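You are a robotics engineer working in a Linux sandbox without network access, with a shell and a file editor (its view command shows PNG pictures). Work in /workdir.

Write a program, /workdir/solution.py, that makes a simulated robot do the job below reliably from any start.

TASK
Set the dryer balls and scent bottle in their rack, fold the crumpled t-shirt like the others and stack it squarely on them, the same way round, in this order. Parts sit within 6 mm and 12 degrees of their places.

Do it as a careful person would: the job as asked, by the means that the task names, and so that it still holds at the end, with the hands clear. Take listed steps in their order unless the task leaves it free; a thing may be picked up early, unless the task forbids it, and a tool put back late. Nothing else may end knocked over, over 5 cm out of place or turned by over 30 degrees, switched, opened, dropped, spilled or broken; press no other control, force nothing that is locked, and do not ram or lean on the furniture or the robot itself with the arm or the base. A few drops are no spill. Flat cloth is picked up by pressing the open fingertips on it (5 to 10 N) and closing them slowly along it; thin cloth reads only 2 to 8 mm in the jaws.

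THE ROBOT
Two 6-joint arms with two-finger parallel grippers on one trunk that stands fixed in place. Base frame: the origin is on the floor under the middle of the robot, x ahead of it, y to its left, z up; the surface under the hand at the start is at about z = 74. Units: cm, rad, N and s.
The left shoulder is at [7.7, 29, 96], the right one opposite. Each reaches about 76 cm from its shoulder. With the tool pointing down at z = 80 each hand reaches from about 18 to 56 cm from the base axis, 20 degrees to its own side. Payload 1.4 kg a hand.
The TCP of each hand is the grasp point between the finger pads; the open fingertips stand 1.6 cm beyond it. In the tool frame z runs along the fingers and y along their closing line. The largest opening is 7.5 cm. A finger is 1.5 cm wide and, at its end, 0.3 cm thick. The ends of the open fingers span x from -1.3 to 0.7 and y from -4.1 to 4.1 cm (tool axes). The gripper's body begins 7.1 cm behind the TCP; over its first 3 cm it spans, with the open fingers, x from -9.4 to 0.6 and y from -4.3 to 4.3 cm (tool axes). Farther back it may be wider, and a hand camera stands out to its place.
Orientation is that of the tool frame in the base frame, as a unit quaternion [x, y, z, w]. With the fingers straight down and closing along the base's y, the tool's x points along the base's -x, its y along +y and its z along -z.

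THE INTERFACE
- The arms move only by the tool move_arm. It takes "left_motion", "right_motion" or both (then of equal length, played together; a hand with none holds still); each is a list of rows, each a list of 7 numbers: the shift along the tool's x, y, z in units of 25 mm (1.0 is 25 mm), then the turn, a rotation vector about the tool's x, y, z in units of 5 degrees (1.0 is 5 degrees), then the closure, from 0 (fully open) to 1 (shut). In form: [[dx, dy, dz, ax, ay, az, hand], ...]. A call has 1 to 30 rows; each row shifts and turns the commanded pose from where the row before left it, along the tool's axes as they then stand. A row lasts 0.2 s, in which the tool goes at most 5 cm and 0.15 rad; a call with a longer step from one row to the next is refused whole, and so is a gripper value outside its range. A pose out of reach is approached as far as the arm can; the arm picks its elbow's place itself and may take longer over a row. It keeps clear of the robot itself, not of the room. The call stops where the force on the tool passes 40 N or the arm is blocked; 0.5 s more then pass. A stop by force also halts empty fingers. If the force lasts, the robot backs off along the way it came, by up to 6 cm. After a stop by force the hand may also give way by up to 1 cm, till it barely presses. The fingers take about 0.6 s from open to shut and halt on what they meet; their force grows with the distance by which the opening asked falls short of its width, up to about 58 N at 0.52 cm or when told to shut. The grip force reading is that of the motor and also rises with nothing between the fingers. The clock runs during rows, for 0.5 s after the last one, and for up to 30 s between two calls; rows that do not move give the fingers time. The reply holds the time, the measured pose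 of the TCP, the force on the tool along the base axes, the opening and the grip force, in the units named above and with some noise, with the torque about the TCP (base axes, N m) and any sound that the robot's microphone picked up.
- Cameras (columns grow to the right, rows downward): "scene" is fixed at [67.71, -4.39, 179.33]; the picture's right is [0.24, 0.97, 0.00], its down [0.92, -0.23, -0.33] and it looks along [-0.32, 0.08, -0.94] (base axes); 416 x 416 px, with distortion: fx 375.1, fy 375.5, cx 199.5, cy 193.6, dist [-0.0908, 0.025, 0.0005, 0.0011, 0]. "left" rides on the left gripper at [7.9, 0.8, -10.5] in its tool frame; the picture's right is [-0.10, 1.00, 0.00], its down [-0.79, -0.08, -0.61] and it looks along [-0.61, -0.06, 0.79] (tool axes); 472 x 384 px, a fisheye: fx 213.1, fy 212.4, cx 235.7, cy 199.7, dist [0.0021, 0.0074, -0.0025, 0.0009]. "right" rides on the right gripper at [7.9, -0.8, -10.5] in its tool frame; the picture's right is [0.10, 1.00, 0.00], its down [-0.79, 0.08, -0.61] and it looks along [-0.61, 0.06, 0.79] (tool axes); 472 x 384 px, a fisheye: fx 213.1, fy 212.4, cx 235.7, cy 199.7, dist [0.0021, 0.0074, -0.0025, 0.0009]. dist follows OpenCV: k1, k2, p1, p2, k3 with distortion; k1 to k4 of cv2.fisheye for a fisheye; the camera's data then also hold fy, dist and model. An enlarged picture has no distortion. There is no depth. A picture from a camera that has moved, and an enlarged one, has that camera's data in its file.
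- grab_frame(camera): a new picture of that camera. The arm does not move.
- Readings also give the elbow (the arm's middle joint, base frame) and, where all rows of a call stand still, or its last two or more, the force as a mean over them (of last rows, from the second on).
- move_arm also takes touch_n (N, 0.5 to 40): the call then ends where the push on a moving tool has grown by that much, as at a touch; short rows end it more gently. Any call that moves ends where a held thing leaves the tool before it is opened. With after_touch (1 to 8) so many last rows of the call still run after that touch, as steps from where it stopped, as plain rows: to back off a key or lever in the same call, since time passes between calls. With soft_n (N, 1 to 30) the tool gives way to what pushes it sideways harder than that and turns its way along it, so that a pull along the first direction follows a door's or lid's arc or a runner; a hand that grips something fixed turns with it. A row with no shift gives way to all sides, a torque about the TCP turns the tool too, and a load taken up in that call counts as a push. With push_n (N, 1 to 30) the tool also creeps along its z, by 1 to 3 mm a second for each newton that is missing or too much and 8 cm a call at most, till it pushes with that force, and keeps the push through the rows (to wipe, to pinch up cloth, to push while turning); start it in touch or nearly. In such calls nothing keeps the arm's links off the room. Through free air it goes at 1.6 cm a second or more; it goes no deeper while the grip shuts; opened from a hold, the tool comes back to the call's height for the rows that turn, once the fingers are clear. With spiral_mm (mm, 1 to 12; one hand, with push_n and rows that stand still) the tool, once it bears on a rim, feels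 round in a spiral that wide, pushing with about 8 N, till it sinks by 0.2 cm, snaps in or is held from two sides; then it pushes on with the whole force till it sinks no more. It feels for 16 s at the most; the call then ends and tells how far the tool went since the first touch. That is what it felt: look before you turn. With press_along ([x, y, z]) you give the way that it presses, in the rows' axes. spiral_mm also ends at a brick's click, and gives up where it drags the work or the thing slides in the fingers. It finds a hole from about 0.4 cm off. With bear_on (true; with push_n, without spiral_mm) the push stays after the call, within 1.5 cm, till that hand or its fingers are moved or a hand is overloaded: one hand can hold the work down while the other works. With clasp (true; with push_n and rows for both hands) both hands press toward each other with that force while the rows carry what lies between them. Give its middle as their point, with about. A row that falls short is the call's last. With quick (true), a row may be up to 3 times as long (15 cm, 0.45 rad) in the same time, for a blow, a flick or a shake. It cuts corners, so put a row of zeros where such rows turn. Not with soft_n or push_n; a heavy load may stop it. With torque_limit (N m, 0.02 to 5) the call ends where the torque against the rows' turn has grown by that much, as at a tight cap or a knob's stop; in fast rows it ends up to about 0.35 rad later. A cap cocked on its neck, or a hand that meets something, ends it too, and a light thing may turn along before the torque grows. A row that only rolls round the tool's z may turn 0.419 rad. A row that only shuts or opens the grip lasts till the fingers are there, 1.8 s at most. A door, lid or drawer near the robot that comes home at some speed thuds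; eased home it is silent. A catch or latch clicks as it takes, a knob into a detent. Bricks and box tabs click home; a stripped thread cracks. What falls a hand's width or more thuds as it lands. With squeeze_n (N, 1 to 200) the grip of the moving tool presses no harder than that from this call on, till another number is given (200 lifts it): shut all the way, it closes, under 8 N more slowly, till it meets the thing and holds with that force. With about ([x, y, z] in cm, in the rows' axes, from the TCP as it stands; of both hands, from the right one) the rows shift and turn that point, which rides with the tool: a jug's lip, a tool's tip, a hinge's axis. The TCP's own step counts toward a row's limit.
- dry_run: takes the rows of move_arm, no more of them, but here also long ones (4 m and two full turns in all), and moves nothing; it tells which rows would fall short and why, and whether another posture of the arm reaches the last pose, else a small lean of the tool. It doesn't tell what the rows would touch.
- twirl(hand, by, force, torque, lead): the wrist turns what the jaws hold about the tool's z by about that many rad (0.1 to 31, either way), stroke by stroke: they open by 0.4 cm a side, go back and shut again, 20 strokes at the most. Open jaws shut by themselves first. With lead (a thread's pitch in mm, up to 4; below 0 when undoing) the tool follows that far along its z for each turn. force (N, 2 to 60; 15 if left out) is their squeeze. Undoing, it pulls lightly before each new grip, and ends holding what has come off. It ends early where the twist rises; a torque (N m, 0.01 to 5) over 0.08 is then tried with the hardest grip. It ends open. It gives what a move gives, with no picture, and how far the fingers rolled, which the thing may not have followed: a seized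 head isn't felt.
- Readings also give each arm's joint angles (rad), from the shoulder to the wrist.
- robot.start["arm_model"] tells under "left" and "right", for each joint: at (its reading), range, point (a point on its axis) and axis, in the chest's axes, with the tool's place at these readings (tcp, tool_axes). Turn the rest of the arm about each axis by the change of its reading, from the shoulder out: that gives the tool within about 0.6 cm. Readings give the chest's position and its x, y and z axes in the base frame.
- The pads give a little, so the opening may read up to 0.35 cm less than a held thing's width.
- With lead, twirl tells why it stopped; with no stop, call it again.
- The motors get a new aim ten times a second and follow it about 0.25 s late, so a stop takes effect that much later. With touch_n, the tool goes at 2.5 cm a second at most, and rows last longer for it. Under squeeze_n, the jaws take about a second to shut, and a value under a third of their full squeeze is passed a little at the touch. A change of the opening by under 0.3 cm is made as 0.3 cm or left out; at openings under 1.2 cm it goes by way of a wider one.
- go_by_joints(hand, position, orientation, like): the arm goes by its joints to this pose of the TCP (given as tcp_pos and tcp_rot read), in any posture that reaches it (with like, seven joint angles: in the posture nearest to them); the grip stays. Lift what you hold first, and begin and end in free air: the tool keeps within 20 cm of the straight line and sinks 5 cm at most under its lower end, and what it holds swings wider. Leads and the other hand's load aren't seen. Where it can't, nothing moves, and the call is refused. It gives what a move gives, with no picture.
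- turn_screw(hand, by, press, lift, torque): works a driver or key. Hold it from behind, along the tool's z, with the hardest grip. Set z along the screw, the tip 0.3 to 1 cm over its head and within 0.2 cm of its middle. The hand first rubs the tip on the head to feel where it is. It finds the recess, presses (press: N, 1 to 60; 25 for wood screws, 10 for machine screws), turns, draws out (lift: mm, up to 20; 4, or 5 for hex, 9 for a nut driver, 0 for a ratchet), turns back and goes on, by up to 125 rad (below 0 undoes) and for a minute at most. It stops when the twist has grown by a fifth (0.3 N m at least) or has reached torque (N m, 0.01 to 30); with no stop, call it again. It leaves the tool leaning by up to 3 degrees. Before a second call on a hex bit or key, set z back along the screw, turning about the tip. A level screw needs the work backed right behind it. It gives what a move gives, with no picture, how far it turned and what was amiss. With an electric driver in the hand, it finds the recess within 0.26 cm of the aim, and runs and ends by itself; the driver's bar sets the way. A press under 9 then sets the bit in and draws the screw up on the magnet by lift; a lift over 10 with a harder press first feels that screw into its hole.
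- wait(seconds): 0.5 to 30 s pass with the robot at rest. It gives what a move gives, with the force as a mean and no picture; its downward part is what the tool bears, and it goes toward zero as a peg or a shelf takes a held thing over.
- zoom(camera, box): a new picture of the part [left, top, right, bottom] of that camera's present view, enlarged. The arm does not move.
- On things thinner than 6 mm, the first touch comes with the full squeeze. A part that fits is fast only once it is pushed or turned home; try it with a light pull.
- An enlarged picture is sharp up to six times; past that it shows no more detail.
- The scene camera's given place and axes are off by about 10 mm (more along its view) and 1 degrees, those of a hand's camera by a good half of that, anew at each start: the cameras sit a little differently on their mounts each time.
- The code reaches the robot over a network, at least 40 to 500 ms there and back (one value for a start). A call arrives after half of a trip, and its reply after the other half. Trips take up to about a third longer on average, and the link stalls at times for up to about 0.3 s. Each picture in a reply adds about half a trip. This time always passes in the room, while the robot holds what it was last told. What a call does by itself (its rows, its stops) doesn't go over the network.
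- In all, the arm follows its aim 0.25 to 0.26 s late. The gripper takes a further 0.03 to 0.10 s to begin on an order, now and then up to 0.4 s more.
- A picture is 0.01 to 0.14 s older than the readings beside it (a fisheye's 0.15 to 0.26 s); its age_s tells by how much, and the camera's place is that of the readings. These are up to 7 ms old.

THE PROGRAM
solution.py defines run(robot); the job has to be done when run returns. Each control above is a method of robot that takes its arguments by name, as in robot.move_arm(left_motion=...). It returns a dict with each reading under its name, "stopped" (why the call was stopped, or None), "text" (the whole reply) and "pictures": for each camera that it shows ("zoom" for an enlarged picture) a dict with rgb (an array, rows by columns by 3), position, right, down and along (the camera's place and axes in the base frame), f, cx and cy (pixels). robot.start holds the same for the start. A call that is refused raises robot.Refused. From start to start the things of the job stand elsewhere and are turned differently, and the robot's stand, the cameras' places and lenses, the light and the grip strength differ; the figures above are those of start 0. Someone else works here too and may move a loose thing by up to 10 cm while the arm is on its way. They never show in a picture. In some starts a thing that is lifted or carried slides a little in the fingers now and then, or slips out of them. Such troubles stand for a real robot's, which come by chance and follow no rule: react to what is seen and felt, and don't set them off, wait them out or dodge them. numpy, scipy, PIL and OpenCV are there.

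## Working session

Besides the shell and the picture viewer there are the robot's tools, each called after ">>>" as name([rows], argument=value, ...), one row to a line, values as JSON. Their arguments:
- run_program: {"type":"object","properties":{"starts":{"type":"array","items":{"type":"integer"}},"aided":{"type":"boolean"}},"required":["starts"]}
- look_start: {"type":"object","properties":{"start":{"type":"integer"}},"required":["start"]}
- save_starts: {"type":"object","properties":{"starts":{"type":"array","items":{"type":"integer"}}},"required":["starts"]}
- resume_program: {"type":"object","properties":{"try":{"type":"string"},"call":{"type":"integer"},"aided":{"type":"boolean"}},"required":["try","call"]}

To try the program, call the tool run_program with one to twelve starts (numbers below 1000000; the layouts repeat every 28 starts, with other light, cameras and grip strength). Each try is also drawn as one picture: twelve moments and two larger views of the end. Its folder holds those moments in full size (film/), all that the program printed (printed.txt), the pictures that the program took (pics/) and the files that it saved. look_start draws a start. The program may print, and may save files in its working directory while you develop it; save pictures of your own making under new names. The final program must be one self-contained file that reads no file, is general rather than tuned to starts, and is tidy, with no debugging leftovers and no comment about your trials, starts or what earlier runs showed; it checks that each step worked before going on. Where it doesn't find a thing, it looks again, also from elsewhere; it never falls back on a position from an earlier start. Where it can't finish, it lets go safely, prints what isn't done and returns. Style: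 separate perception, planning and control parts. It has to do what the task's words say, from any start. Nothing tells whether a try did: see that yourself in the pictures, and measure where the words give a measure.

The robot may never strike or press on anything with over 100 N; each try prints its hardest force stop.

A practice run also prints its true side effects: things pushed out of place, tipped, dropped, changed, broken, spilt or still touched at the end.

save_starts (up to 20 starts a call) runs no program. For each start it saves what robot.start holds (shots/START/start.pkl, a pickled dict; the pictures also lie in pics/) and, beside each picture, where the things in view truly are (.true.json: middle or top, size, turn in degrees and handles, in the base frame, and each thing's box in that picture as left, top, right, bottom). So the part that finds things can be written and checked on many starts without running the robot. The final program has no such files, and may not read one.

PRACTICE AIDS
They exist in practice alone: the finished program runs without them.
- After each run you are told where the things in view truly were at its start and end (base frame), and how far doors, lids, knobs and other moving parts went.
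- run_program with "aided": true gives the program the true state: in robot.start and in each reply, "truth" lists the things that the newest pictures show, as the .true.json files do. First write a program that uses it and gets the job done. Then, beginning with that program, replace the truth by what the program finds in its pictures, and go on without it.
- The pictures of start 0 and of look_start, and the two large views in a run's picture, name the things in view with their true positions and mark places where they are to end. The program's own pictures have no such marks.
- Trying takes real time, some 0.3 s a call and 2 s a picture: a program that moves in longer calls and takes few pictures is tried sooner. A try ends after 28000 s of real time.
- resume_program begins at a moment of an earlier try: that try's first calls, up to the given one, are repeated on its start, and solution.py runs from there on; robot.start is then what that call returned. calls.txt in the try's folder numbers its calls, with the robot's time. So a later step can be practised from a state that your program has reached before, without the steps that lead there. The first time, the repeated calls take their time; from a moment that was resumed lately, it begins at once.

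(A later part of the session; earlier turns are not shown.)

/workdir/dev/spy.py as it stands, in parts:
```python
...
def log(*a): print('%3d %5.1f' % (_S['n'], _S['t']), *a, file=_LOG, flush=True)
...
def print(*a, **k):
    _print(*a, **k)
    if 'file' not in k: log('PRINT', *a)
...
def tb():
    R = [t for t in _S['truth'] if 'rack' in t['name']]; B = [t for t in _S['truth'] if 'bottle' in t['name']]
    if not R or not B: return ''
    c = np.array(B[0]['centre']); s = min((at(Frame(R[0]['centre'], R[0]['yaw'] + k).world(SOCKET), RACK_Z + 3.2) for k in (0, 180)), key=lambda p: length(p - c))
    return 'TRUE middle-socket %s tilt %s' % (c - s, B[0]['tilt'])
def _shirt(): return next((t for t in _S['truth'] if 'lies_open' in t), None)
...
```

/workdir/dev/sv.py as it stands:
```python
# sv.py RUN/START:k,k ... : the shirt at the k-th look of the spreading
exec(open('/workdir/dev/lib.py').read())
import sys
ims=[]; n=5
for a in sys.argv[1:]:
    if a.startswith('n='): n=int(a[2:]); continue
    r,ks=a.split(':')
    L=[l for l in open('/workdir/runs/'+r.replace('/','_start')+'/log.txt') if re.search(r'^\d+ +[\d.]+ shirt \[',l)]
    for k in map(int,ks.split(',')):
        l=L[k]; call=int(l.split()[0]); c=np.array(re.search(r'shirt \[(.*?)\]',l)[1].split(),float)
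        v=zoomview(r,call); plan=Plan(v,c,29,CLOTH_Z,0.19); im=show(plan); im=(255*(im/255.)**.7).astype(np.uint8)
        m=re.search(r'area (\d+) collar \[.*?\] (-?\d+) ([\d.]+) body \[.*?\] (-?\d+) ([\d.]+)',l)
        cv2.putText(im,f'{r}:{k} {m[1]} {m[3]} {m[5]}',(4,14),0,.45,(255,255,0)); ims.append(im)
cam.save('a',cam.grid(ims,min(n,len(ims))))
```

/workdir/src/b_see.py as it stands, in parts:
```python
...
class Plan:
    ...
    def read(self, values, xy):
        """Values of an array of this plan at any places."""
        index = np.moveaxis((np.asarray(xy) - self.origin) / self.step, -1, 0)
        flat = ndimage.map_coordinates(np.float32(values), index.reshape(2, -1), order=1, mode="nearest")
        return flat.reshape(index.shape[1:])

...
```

View /workdir/view/a.png

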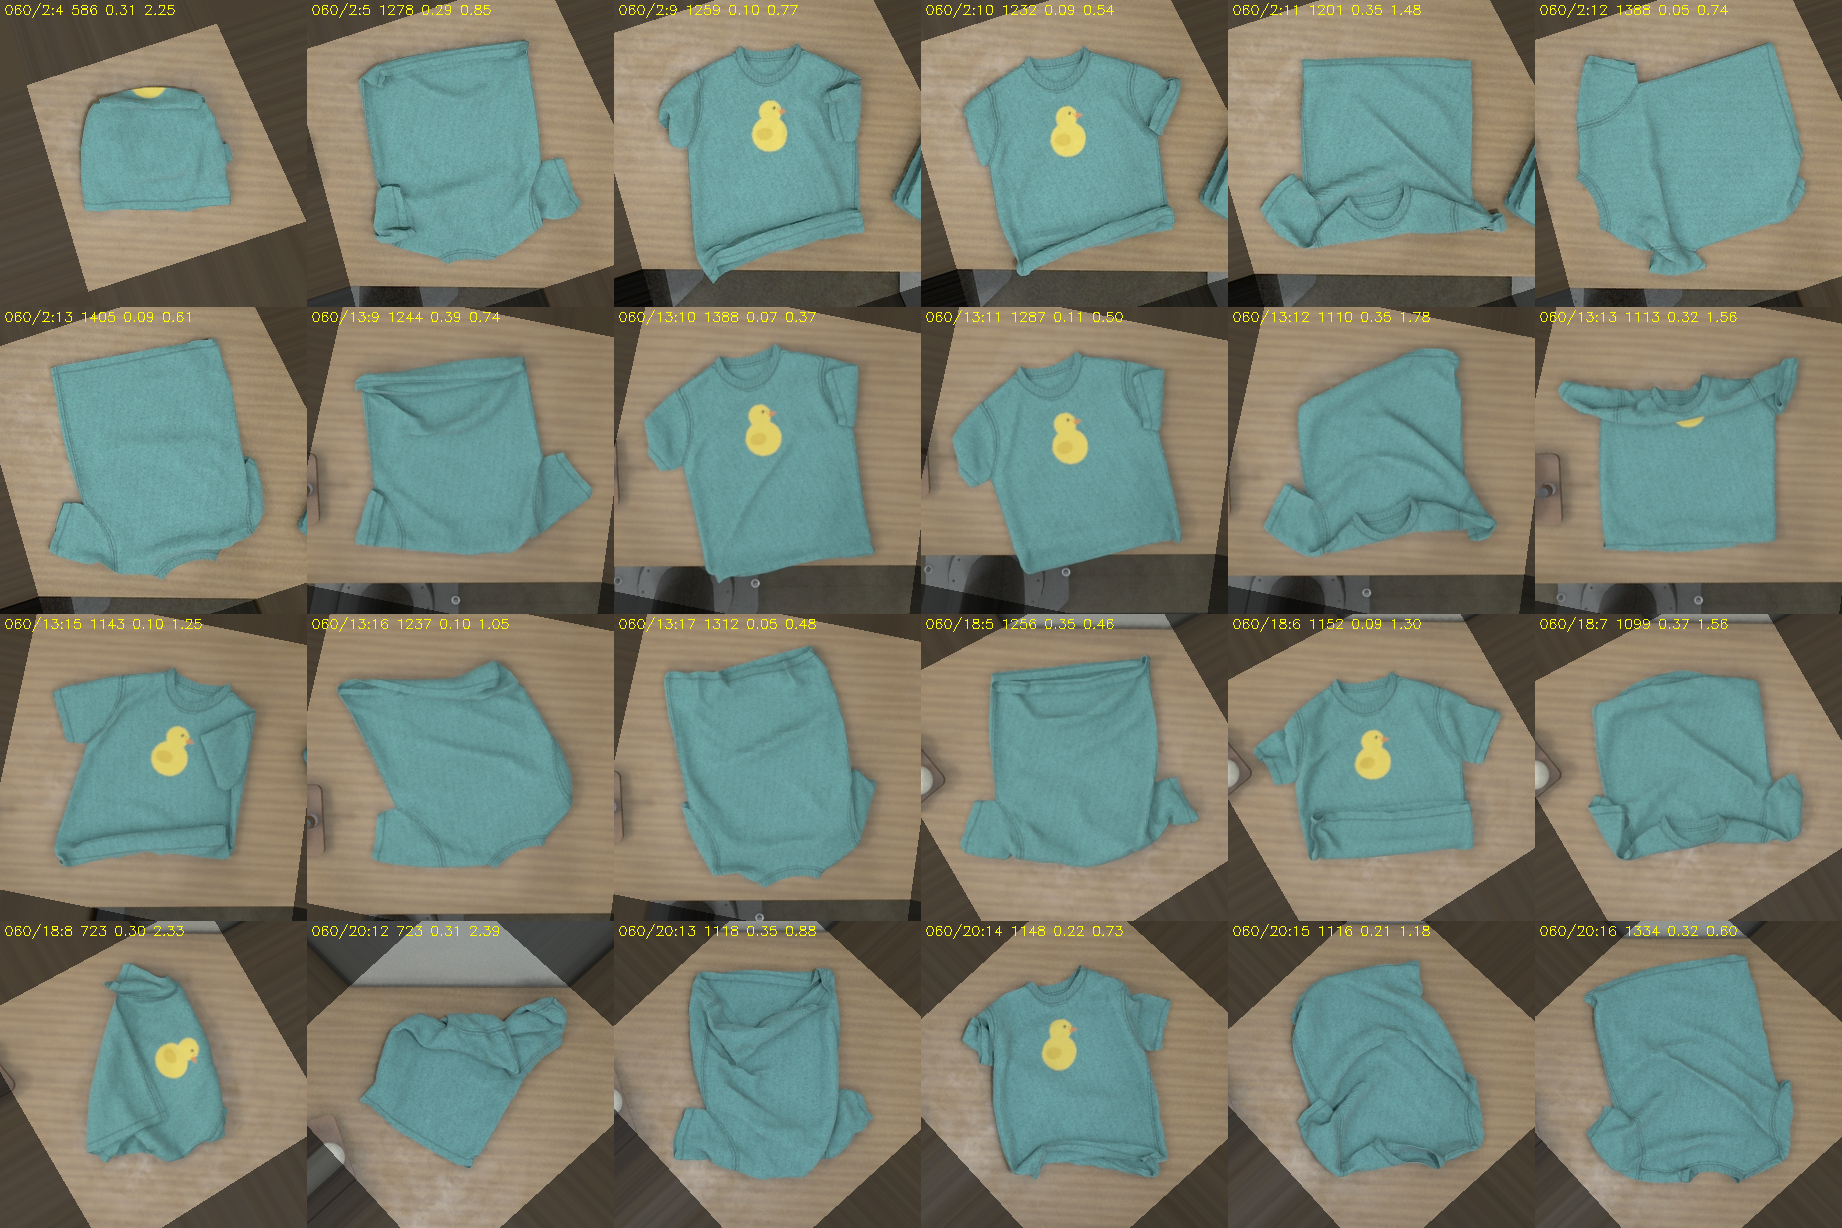

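```bash
cd /workdir/dev; python sv.py 060/13:4,5,6,7,8 060/18:4,9,10,11,12 060/22:6,8,9,10,11,12,13,14,15 060/11:4,5,6 060/20:4,5,6,7,8 060/5:4,5,6,7,8,11,12,13 n=7
```

```text
(no output)
```

View /workdir/view/a.png

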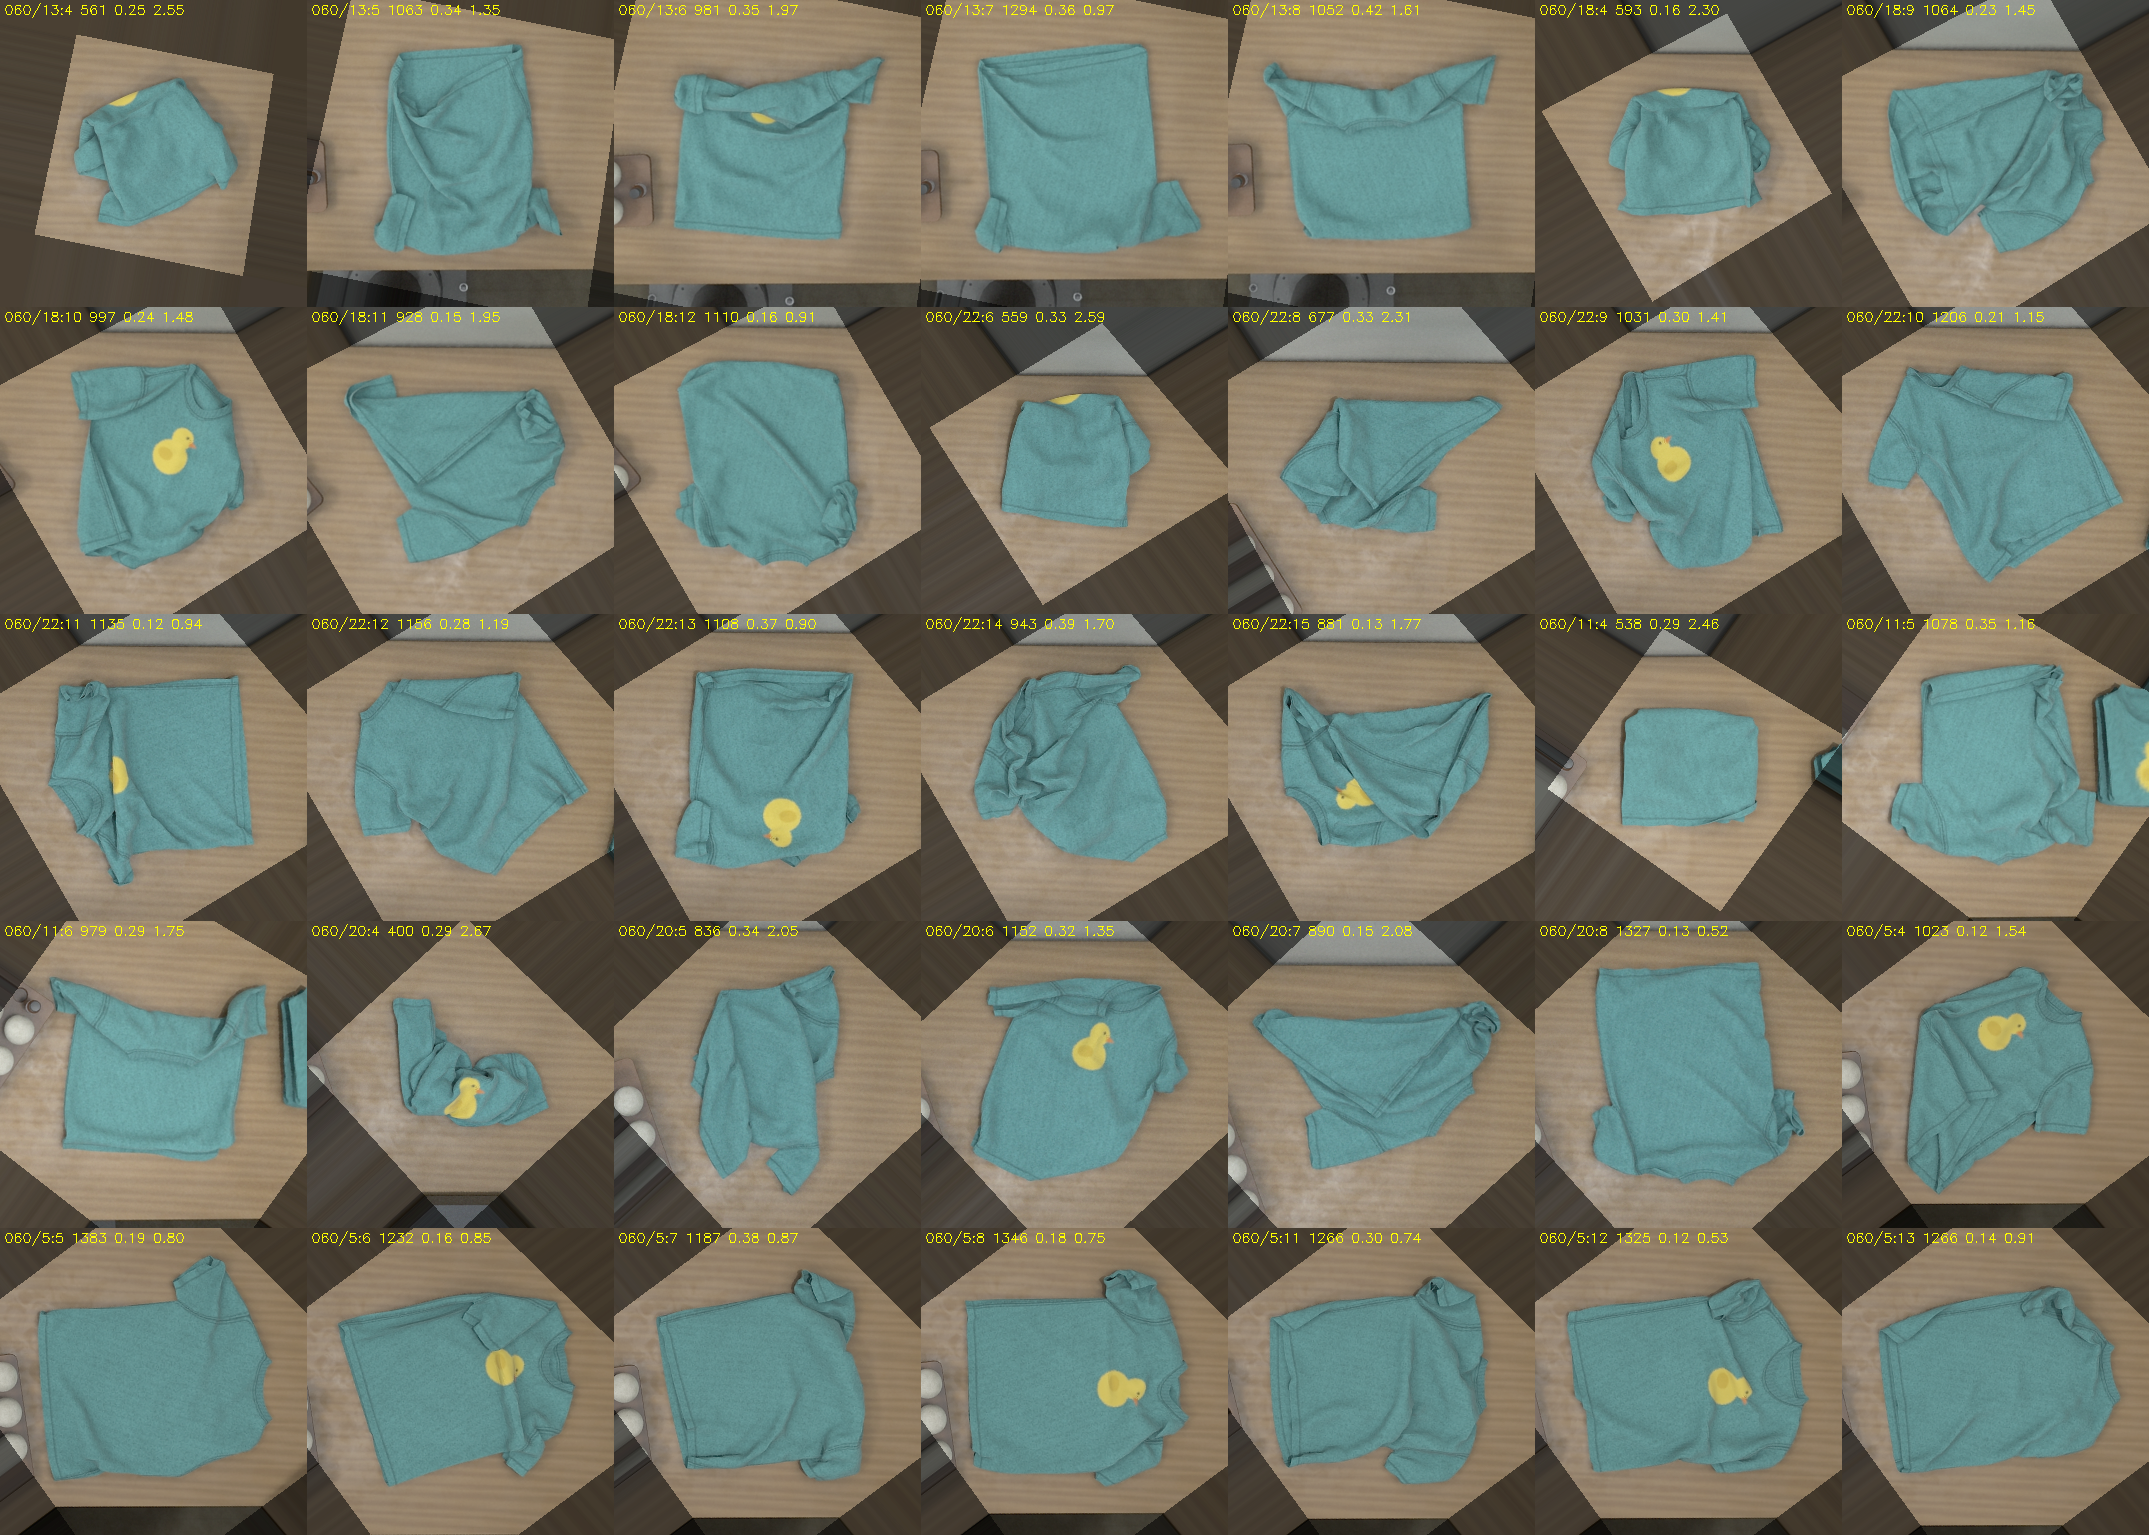

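```bash
cd /workdir; for s in 2 16 18 11; do echo "== $s"; sed -n '/ shirt \[/q;p' runs/060_start$s/log.txt | grep -E "socket|down|swept|right |PRINT|STOP|bottle (l|r)" | grep -v " ball " | sed -E 's/ +/ /g; s/slid.*\] 0/ 0/; s/middle-socket//' | cut -c1-130 | head -22; done
```

```text
== 2
 21 23.2 bottle right [ 36.5 -30.1 74. ] tilt 0 score 1.6 seen [0.6 1.4 0. ] 0.95 true-seen [ 0.1 -0.2 3.2]
 35 47.9 bottle left [31.2 10. 74. ] tilt 16 score 1.2 seen [ 0.3 -0.8 -0.2] 0.96 true-seen [-0.1 0.8 3.4]
 41 57.2 socket tilt 30 14 score 1.0 foot [0.9 0. 3.8]
 43 58.0 way [-0.7 0.1 -5.2]  0.99 0.99 TRUE  [-0.5 -0.1 5. ] tilt 14
 45 60.0 way [-0.6 0.1 -2.3]  0.99 0.99 TRUE  [-0.5 -0.1 2.2] tilt 15
 49 64.7 down [ 1.4 -0.2 -0.1] [-1.7, 0.2, 2.0]
 56 73.1 swept 6 [-0.3 0.1 -1.1] [3.6, -0.3, 2.2]
 57 73.1 way [-1.4 -0.1 -0.1]  0.85 0.97 TRUE  [-1.1 0. -1. ] tilt 23
 59 75.2 way [ 2.6 -0.4 -2.8]  0.98 0.99 TRUE  [-3.5 0.4 2.9] tilt 13
 61 77.3 way [-1.1 0.1 -4. ]  0.99 0.99 TRUE  [-0.2 0. 3.9] tilt 17
 65 82.2 down [ 0.9 -0.2 -0.2] [-1.1, 0.6, 5.9]
 70 88.1 swept 5 [ 0. -0. -1.] [4.2, -1.0, 3.3]
 71 88.1 way [-1.6 -0.1 0.1]  0.94 0.98 TRUE  [-1.2 0.1 -1. ] tilt 24
 73 90.1 way [ 2.4 -0.4 -3.3]  0.98 0.97 TRUE  [-3.6 0.3 3. ] tilt 16
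 75 92.2 way [-1.3 0.2 -3.8]  0.97 0.98 TRUE  [ 0.1 -0.2 3.7] tilt 16
 80 97.6 down [ 0.9 -0.4 -0. ] [-5.3, 1.5, 4.0]
 86 104.7 swept 6 [-0.2 -0.1 -0.9] [5.2, -0.4, 1.2]
 87 104.7 way [-1.4 -0.2 0.1]  0.90 0.97 TRUE  [-1.2 0.2 -1. ] tilt 23
 89 106.8 way [ 3. -0.5 -3.1]  0.96 0.98 TRUE  [-4. 0.3 3. ] tilt 14
 91 109.0 way [-1.4 0.3 -4. ]  0.98 0.99 TRUE  [ 0.1 -0.3 3.8] tilt 18
 95 113.9 down [ 1.1 0.1 -0. ] [-0.4, 0.1, 4.7]
101 121.0 swept 6 [-0.1 0.3 -0.9] [4.3, -0.8, 2.3]
== 16
 21 25.0 bottle right [ 57.6 -33.9 74. ] tilt 0 score 1.3 seen [0.9 1. 0.1] 0.92 true-seen [-0.3 0.1 3.1]
 39 55.3 bottle left [36.5 0. 74. ] tilt 0 score 1.6 seen [0.6 1. 0.1] 0.93 true-seen [-0.1 -1.5 3.1]
 46 66.4 socket tilt 14 14 score 1.3 foot [-0.2 -0. 4.1]
 48 67.2 way [-0.9 0.3 -4.9]  0.94 0.96 TRUE  [ 0.7 -0.3 4. ] tilt 10
 50 69.5 way [-0.6 0.4 -1.9]  0.93 0.97 TRUE  [ 0.1 -0.2 1.1] tilt 7
 55 75.5 down [ 0.8 -0.2 0.6] [1.8, -1.3, 7.1]
 62 84.3 swept 6 [-0.9 0.3 -0.8] [4.5, -2.2, 2.9]
 63 84.3 way [-0.7 0.2 -0. ]  0.91 0.95 TRUE  [-0.5 0.3 -1.1] tilt 16
 65 86.6 way [ 2.6 -0.6 -3.5]  0.96 0.97 TRUE  [-3. 1.1 2.2] tilt 7
 67 88.9 way [-0.9 -0. -3.8]  0.95 0.97 TRUE  [ 1. -0. 2.6] tilt 6
 72 95.1 down [ 0.7 -0.3 1.1] [-6.8, 1.1, 9.6]
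 79 103.9 swept 6 [-0.1 -0. 0.7] [4.6, -0.7, 7.9]
 80 103.9 way [-0.6 0.1 -0.9]  0.95 0.96 TRUE  [ 0.3 0.1 -0.1] tilt 14
 82 106.3 way [ 3.2 -0.3 -3.7]  0.94 0.97 TRUE  [-3.1 1.1 2.3] tilt 5
 84 108.7 way [-0.9 -0.2 -3.6]  0.95 0.97 TRUE  [1. 0.1 2.4] tilt 8
 89 115.0 down [ 0.8 -0.5 1.1] [-0.5, 0.0, 12.5]
 96 123.7 swept 6 [-0.1 -0.3 0.6] [4.6, -1.2, 7.9]
 97 123.7 way [-0.8 0.4 -1. ]  0.95 0.96 TRUE  [ 0.5 -0.4 0. ] tilt 17
 99 126.1 way [ 4.7 -0.5 -3.6]  0.96 0.97 TRUE  [-4.4 1.2 2.3] tilt 7
101 128.8 way [-1.2 0. -3.6]  0.96 0.97 TRUE  [ 1.1 -0.1 2.6] tilt 11
106 135.0 down [0.9 0.1 0.9] [-2.5, -0.2, 9.4]
113 143.8 swept 6 [0. 0.2 0.4] [3.3, -1.5, 6.6]
== 18
 21 30.7 bottle right [ 20.9 -43.4 74. ] tilt -12 score 1.0 seen [ 2. -0.2 -0.3] 0.93 true-seen [-0.6 1.4 3.5]
 37 57.3 bottle left [38. 4. 74.] tilt 0 score 1.6 seen [ 0.1 -1.9 0.1] 0.90 true-seen [ 0. -0. 3.1]
 45 67.8 socket tilt 14 14 score 1.3 foot [-0.5 -0. 3.8]
 47 68.6 way [-1.1 0.2 -5.6]  0.98 0.99 TRUE  [ 0.2 -0.1 5.4] tilt 14
 49 70.7 way [-0.5 0. -2.4]  0.98 0.99 TRUE  [-0.3 0. 2.2] tilt 13
 53 75.6 down [ 1.3 -0.2 0. ] [-3.0, -0.1, 6.5]
 60 84.1 swept 6 [ 0.4 -0.2 -0.3] [2.6, -0.6, 8.4]
 61 84.1 way [-1. 0.6 0.2]  0.97 0.97 TRUE  [-0.2 -0.1 -0.2] tilt 21
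 63 86.3 way [ 2.7 -0.4 -4.1]  0.98 1.00 TRUE  [-3.5 0.4 4. ] tilt 12
 65 88.5 way [-0.2 0.3 -3.4]  0.99 0.99 TRUE  [-0.4 0. 3.1] tilt 13
 70 94.2 down [ 0.9 -0.1 0.1] [-1.7, -0.8, 6.8]
 77 102.8 swept 6 [-0.1 -0.2 -0.3] [4.5, -1.0, 7.5]
 78 102.8 way [-0.8 0.3 0.3]  0.97 0.99 TRUE  [-0.7 0.1 -0.7] tilt 21
 80 104.9 way [ 3.2 -0.7 -4.4]  0.97 0.99 TRUE  [-3.9 0.5 4. ] tilt 13
 82 107.1 way [-0.4 0. -3.1]  0.99 0.99 TRUE  [-0.4 0.1 2.7] tilt 16
 87 112.8 down [ 1. -0.5 0.2] [-0.9, 0.7, 9.2]
 94 121.4 swept 6 [-0.8 -0.2 -0.5] [3.2, -0.2, 2.7]
 95 121.4 way [-0.5 0.4 0.2]  0.94 0.98 TRUE  [-1. 0.1 -0.8] tilt 24
 97 123.6 way [ 3.2 -0.9 -4.7]  0.98 0.99 TRUE  [-4.1 0.6 4.2] tilt 16
 99 125.9 way [-0.8 0.6 -2.8]  0.99 0.99 TRUE  [ 0.1 -0.3 2.5] tilt 15
103 130.8 down [1. 0.2 0.3] [-2.9, -0.9, 11.4]
110 139.4 swept 6 [-0. 0.2 -0.1] [1.9, -2.0, 8.7]
== 11
 21 31.5 bottle left [21.8 -0.9 74. ] tilt -16 score 0.9 seen [1.5 2.8 0.3] 0.92 true-seen [-1.2 -2.5 2.9]
 37 57.1 bottle left [40. -6. 74.] tilt 40 score 0.8 seen [-0.1 0.7 -1.4] 0.96 true-seen [-0.7 -2.1 4.6]
 43 68.2 socket tilt 48 8 score 0.6 foot [ 1.8 -0. 3.3]
 45 69.1 way [-1. 0.5 -7.4]  0.97 0.98 TRUE  [-0.2 -0. 7.4] tilt 8
 47 71.6 way [ 0.2 0.1 -1.8]  0.98 0.98 TRUE  [-0.8 0.2 1.8] tilt 5
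 50 75.8 down [ 0.9 -0.2 -0.1] [-1.9, 0.0, 1.1]
 56 83.6 swept 6 [-1.1 0.3 -1.1] [10.1, -2.4, 0.0]
 57 83.6 way [-1.3 0.6 -0. ]  0.82 0.95 TRUE  [-0.9 0.3 -0.7] tilt 14
 59 86.2 way [ 1.7 -0.5 -4.6]  0.97 0.98 TRUE  [-2.4 0.8 4.3] tilt 7
 61 88.6 way [-3.3 0.8 -6.4]  0.98 1.00 TRUE  [ 1.7 -0.2 5.9] tilt 7
 66 95.9 down [ 2.5 -0.6 1.2] [-17.9, 4.4, 15.8]
 71 102.9 !! STOP stopped in row 3 (left hand): the arm was blocked (hand on something outside); the commanded pose is now the mea
 72 109.9 !! STOP stopped in row 29 (left hand): the arm was blocked (hand on something outside); the commanded pose is now the me
 73 116.7 !! STOP stopped in row 28 (left hand): the arm was blocked (hand on something outside); the commanded pose is now the me
 73 116.7 PRINT Racking a bottle: the arm was stopped in row 28 (left hand): the arm was blocked (hand on something outside).
 94 153.2 bottle left [31. 0.6 74. ] tilt 36 score 0.8 seen [ 1.3 1.5 -1.8] 0.97 true-seen [-1.1 -1.3 5. ]
100 164.8 socket tilt 50 14 score 0.5 foot [ 1.8 -0. 3.4]
102 165.7 way [-1. 0.6 -6.7]  0.97 0.98 TRUE  [-0.4 -0.4 6.6] tilt 13
104 168.1 way [-0.7 -0.1 -2.9]  0.97 0.97 TRUE  [-0.4 0.2 2.8] tilt 13
107 172.6 down [ 1.3 -0. 0. ] [-2.3, 0.4, 1.2]
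112 179.1 swept 5 [-0.2 -0.2 -1. ] [3.9, -0.6, 1.5]
113 179.1 way [-0. -0. 0.8]  0.90 0.95 TRUE  [-1. 0.2 -0.9] tilt 19
```

```bash
cd /workdir; cat > dev/bt.py <<'EOF'
import sys,glob,re,numpy as np
np.set_printoptions(precision=1,suppress=True)
num=lambda s:np.array(re.findall(r'-?\d+\.?\d*',s),float)
rows=[]
for run in sys.argv[1:]:
  for d in sorted(glob.glob(f'/workdir/runs/{run}_start*')):
    L=open(d+'/log.txt').read().splitlines(); k=0
    for i,l in enumerate(L):
        if ' swept ' in l and i+2<len(L) and ' way ' in L[i+1] and 'TRUE' in L[i+1]:
            j=max(j for j in range(i) if ' down ' in L[j]); dn=num(L[j].split('down')[1]); sw=num(l.split('swept')[1]); w=num(L[i+1].split('way')[1]); T=num(L[i+1].split('socket')[1])
            W0=[num(L[q].split('way')[1]) for q in range(j) if ' way ' in L[q]][-1]; T0=W0[-4:]
            ok='right' in L[i+2]; k+=1
            zin=T[2]+3.2*(1-np.cos(np.radians(T[3])))
            rows.append((zin,f"{d[-14:].split('/')[-1]:12s} {k} n{sw[0]:.0f} dn {dn[2]:4.1f} F{dn[5]:3.0f} sw dx {np.hypot(*(sw[1:3]-dn[:2])):3.1f} z {sw[3]:4.1f} drop {dn[2]-sw[3]:4.1f} Fxy {np.hypot(sw[4],sw[5]):3.1f} Fz {sw[6]:4.1f} way {np.hypot(*w[:2]):3.1f} {w[2]:4.1f} slidz {w[5]:4.1f}/{W0[5]:4.1f} tilt {T0[3]:2.0f}>{T[3]:2.0f} footz {zin:4.1f} {'IN' if ok else '--'}"))
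for z,r in sorted(rows): print(r)
EOF
python dev/bt.py 054 056 060 | awk '$2<=2' | cut -c1-150
```

```text
060_start9   1 n2 dn -0.4 F  4 sw dx 0.4 z -1.5 drop  1.1 Fxy 4.1 Fz  3.9 way 1.8  1.6 slidz -0.1/-0.1 tilt  7> 8 footz -1.2 IN
060_start7   1 n3 dn -0.3 F  4 sw dx 0.5 z -1.3 drop  1.0 Fxy 4.7 Fz  3.5 way 1.6  0.9 slidz -0.0/ 0.0 tilt 10>13 footz -1.1 IN
056_start16  1 n4 dn  0.4 F  6 sw dx 0.9 z -0.8 drop  1.2 Fxy 4.3 Fz  5.2 way 0.9  0.6 slidz -0.0/-0.1 tilt 12>16 footz -1.1 IN
056_start0   1 n2 dn -0.6 F  5 sw dx 0.3 z -1.6 drop  1.0 Fxy 2.5 Fz  3.7 way 1.3  0.8 slidz -0.1/-0.1 tilt 14>15 footz -1.0 IN
056_start19  1 n2 dn -0.1 F  4 sw dx 0.4 z -1.1 drop  1.0 Fxy 5.5 Fz  4.8 way 0.8  0.3 slidz  0.0/-0.0 tilt 13>15 footz -1.0 --
060_start0   1 n2 dn -0.9 F  1 sw dx 0.1 z -1.6 drop  0.7 Fxy 3.6 Fz  2.6 way 1.4  0.9 slidz -0.2/-0.1 tilt 13>15 footz -1.0 IN
054_start23  1 n2 dn -0.5 F  6 sw dx 0.3 z -1.3 drop  0.8 Fxy 4.4 Fz  4.3 way 1.3  1.0 slidz  0.0/ 0.0 tilt 14>16 footz -1.0 IN
054_start5   1 n1 dn -0.5 F  3 sw dx 0.1 z -1.2 drop  0.7 Fxy 2.1 Fz  1.4 way 1.4  1.6 slidz -0.2/-0.1 tilt 15>16 footz -1.0 IN
056_start5   1 n1 dn -0.6 F  4 sw dx 0.3 z -1.3 drop  0.7 Fxy 3.1 Fz  0.3 way 1.6  1.4 slidz -0.1/-0.1 tilt 15>16 footz -1.0 IN
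060_start16  1 n6 dn  0.6 F  7 sw dx 1.8 z -0.8 drop  1.4 Fxy 5.0 Fz  2.9 way 0.7 -0.0 slidz  0.6/ 0.5 tilt  7>16 footz -1.0 --
056_start16  2 n6 dn  0.1 F  6 sw dx 1.4 z -1.2 drop  1.3 Fxy 11.0 Fz  7.3 way 2.6 -1.3 slidz -0.7/ 0.0 tilt 15>17 footz -1.0 --
054_start6   1 n5 dn  0.2 F  5 sw dx 1.4 z -0.7 drop  0.9 Fxy 4.1 Fz  2.9 way 1.1  0.8 slidz -0.1/-0.1 tilt 13>18 footz -0.9 IN
056_start17  1 n3 dn -0.4 F  5 sw dx 0.6 z -1.4 drop  1.0 Fxy 5.0 Fz  4.8 way 1.1  1.3 slidz -0.3/-0.2 tilt 15>18 footz -0.9 IN
060_start5   1 n6 dn -0.8 F  1 sw dx 0.6 z -1.2 drop  0.4 Fxy 4.7 Fz  7.3 way 1.7  1.2 slidz -0.1/-0.0 tilt 15>25 footz -0.9 IN
060_start13  1 n6 dn -0.3 F  3 sw dx 1.7 z -1.3 drop  1.0 Fxy 5.7 Fz  4.4 way 1.0  1.1 slidz -0.1/ 0.1 tilt 13>21 footz -0.9 IN
054_start3   1 n5 dn -0.4 F  4 sw dx 0.6 z -1.2 drop  0.8 Fxy 4.1 Fz  4.6 way 1.5  0.9 slidz  0.2/ 0.1 tilt 16>22 footz -0.9 IN
054_start0   1 n5 dn -0.3 F  8 sw dx 1.0 z -1.3 drop  1.0 Fxy 3.4 Fz  0.7 way 1.3  0.9 slidz  0.2/ 0.1 tilt 13>19 footz -0.8 IN
054_start1   2 n1 dn -0.3 F  3 sw dx 0.1 z -1.1 drop  0.8 Fxy 4.1 Fz  1.9 way 1.6  1.0 slidz -0.0/-0.1 tilt 11>14 footz -0.8 IN
056_start1   1 n3 dn -0.3 F  4 sw dx 1.0 z -1.1 drop  0.8 Fxy 2.5 Fz  2.2 way 1.3  0.7 slidz -0.1/-0.2 tilt 12>16 footz -0.8 IN
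056_start19  2 n3 dn -0.2 F  4 sw dx 0.6 z -0.8 drop  0.6 Fxy 1.4 Fz  2.5 way 0.8  0.2 slidz -0.0/ 0.0 tilt 13>17 footz -0.8 --
060_start2   1 n6 dn -0.1 F  2 sw dx 1.7 z -1.1 drop  1.0 Fxy 3.6 Fz  2.2 way 1.4 -0.1 slidz  0.0/-0.1 tilt 15>23 footz -0.7 --
060_start11  2 n5 dn  0.0 F  1 sw dx 1.5 z -1.0 drop  1.0 Fxy 3.9 Fz  1.5 way 0.0  0.8 slidz  0.0/ 0.1 tilt 13>19 footz -0.7 --
056_start13  2 n6 dn -0.2 F  5 sw dx 1.3 z -1.0 drop  0.8 Fxy 4.3 Fz  5.0 way 0.6  0.5 slidz -0.2/-0.3 tilt 17>24 footz -0.7 IN
060_start2   2 n5 dn -0.2 F  6 sw dx 0.9 z -1.0 drop  0.8 Fxy 4.3 Fz  3.3 way 1.6  0.1 slidz  0.2/-0.1 tilt 17>24 footz -0.7 --
060_start20  2 n6 dn  0.1 F  3 sw dx 0.9 z -0.6 drop  0.7 Fxy 3.4 Fz  8.7 way 0.8 -0.3 slidz  0.2/-0.1 tilt 11>20 footz -0.7 --
054_start14  1 n1 dn -0.3 F  1 sw dx 0.5 z -1.0 drop  0.7 Fxy 2.1 Fz  0.2 way 1.2  1.2 slidz  0.0/-0.0 tilt 14>15 footz -0.7 IN
054_start4   1 n5 dn -0.2 F 10 sw dx 1.5 z -1.0 drop  0.8 Fxy 4.4 Fz  3.7 way 1.2  0.8 slidz -0.1/-0.1 tilt 10>15 footz -0.7 IN
054_start11  1 n4 dn  0.2 F  1 sw dx 1.3 z -0.9 drop  1.1 Fxy 8.5 Fz -1.5 way 2.1 -0.3 slidz  1.2/ 0.0 tilt 13>17 footz -0.7 IN
060_start3   1 n6 dn -0.2 F  3 sw dx 1.0 z -0.9 drop  0.7 Fxy 4.9 Fz  2.1 way 1.0  0.5 slidz  0.0/ 0.0 tilt 15>23 footz -0.6 IN
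054_start18  1 n6 dn  0.2 F 11 sw dx 2.2 z -0.6 drop  0.8 Fxy 2.9 Fz  2.8 way 0.7  0.2 slidz -0.0/-0.2 tilt 13>19 footz -0.6 IN
060_start11  1 n6 dn -0.1 F  1 sw dx 2.1 z -1.1 drop  1.0 Fxy 10.4 Fz  0.0 way 1.4 -0.0 slidz  1.1/ 0.1 tilt  5>14 footz -0.6 --
060_start18  2 n6 dn  0.1 F  7 sw dx 1.0 z -0.3 drop  0.4 Fxy 4.6 Fz  7.5 way 0.9  0.3 slidz  0.3/-0.0 tilt 13>21 footz -0.5 --
054_start22  1 n6 dn  0.2 F  5 sw dx 1.9 z -0.7 drop  0.9 Fxy 2.7 Fz  3.6 way 0.4  0.3 slidz  0.0/ 0.1 tilt 15>22 footz -0.5 IN
060_start22  1 n5 dn -0.0 F  6 sw dx 1.1 z -0.8 drop  0.8 Fxy 2.8 Fz  3.6 way 0.5  0.4 slidz -0.1/-0.0 tilt 16>22 footz -0.5 IN
056_start7   1 n1 dn -0.1 F  1 sw dx 0.6 z -1.0 drop  0.9 Fxy 4.0 Fz -0.8 way 1.1  1.1 slidz -0.3/-0.2 tilt 10>11 footz -0.4 IN
056_start22  1 n6 dn -0.2 F  5 sw dx 1.2 z -0.9 drop  0.7 Fxy 4.9 Fz  2.8 way 0.6  0.4 slidz -0.2/-0.1 tilt 15>24 footz -0.4 IN
054_start26  2 n6 dn -0.1 F  4 sw dx 0.8 z -0.5 drop  0.4 Fxy 3.7 Fz  6.9 way 0.8  0.1 slidz -0.0/-0.1 tilt 17>26 footz -0.2 --
056_start3   2 n6 dn -0.2 F  4 sw dx 0.7 z -0.5 drop  0.3 Fxy 4.0 Fz  6.0 way 0.9  0.3 slidz -0.5/-0.5 tilt 17>26 footz -0.2 --
054_start26  1 n6 dn -0.2 F  4 sw dx 0.8 z -0.6 drop  0.4 Fxy 4.9 Fz  6.5 way 0.8  0.1 slidz -0.0/-0.0 tilt 16>25 footz -0.1 --
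056_start3   1 n6 dn  0.1 F  3 sw dx 0.9 z -0.3 drop  0.4 Fxy 1.9 Fz  5.9 way 0.9  0.3 slidz -0.5/-0.4 tilt 15>25 footz -0.1 --
056_start13  1 n6 dn -0.2 F  4 sw dx 1.1 z -0.3 drop  0.1 Fxy 3.5 Fz  8.4 way 1.3  0.3 slidz -0.1/-0.0 tilt 15>24 footz -0.0 --
060_start16  2 n6 dn  1.1 F 10 sw dx 0.9 z  0.7 drop  0.4 Fxy 4.7 Fz  7.9 way 0.6 -0.9 slidz  0.5/ 0.4 tilt  6>14 footz -0.0 --
060_start18  1 n6 dn  0.0 F  6 sw dx 0.9 z -0.3 drop  0.3 Fxy 2.7 Fz  8.4 way 1.2  0.2 slidz  0.0/-0.0 tilt 13>21 footz  0.0 --
060_start20  1 n6 dn  0.1 F  6 sw dx 0.9 z -0.4 drop  0.5 Fxy 3.6 Fz  8.1 way 1.4 -0.3 slidz -0.1/-0.1 tilt 11>21 footz  0.0 --
054_start1   1 n6 dn -0.5 F  1 sw dx 0.9 z -0.8 drop  0.3 Fxy 5.0 Fz  6.4 way 0.7 -0.1 slidz -0.0/ 0.0 tilt  9>18 footz  0.3 --
```

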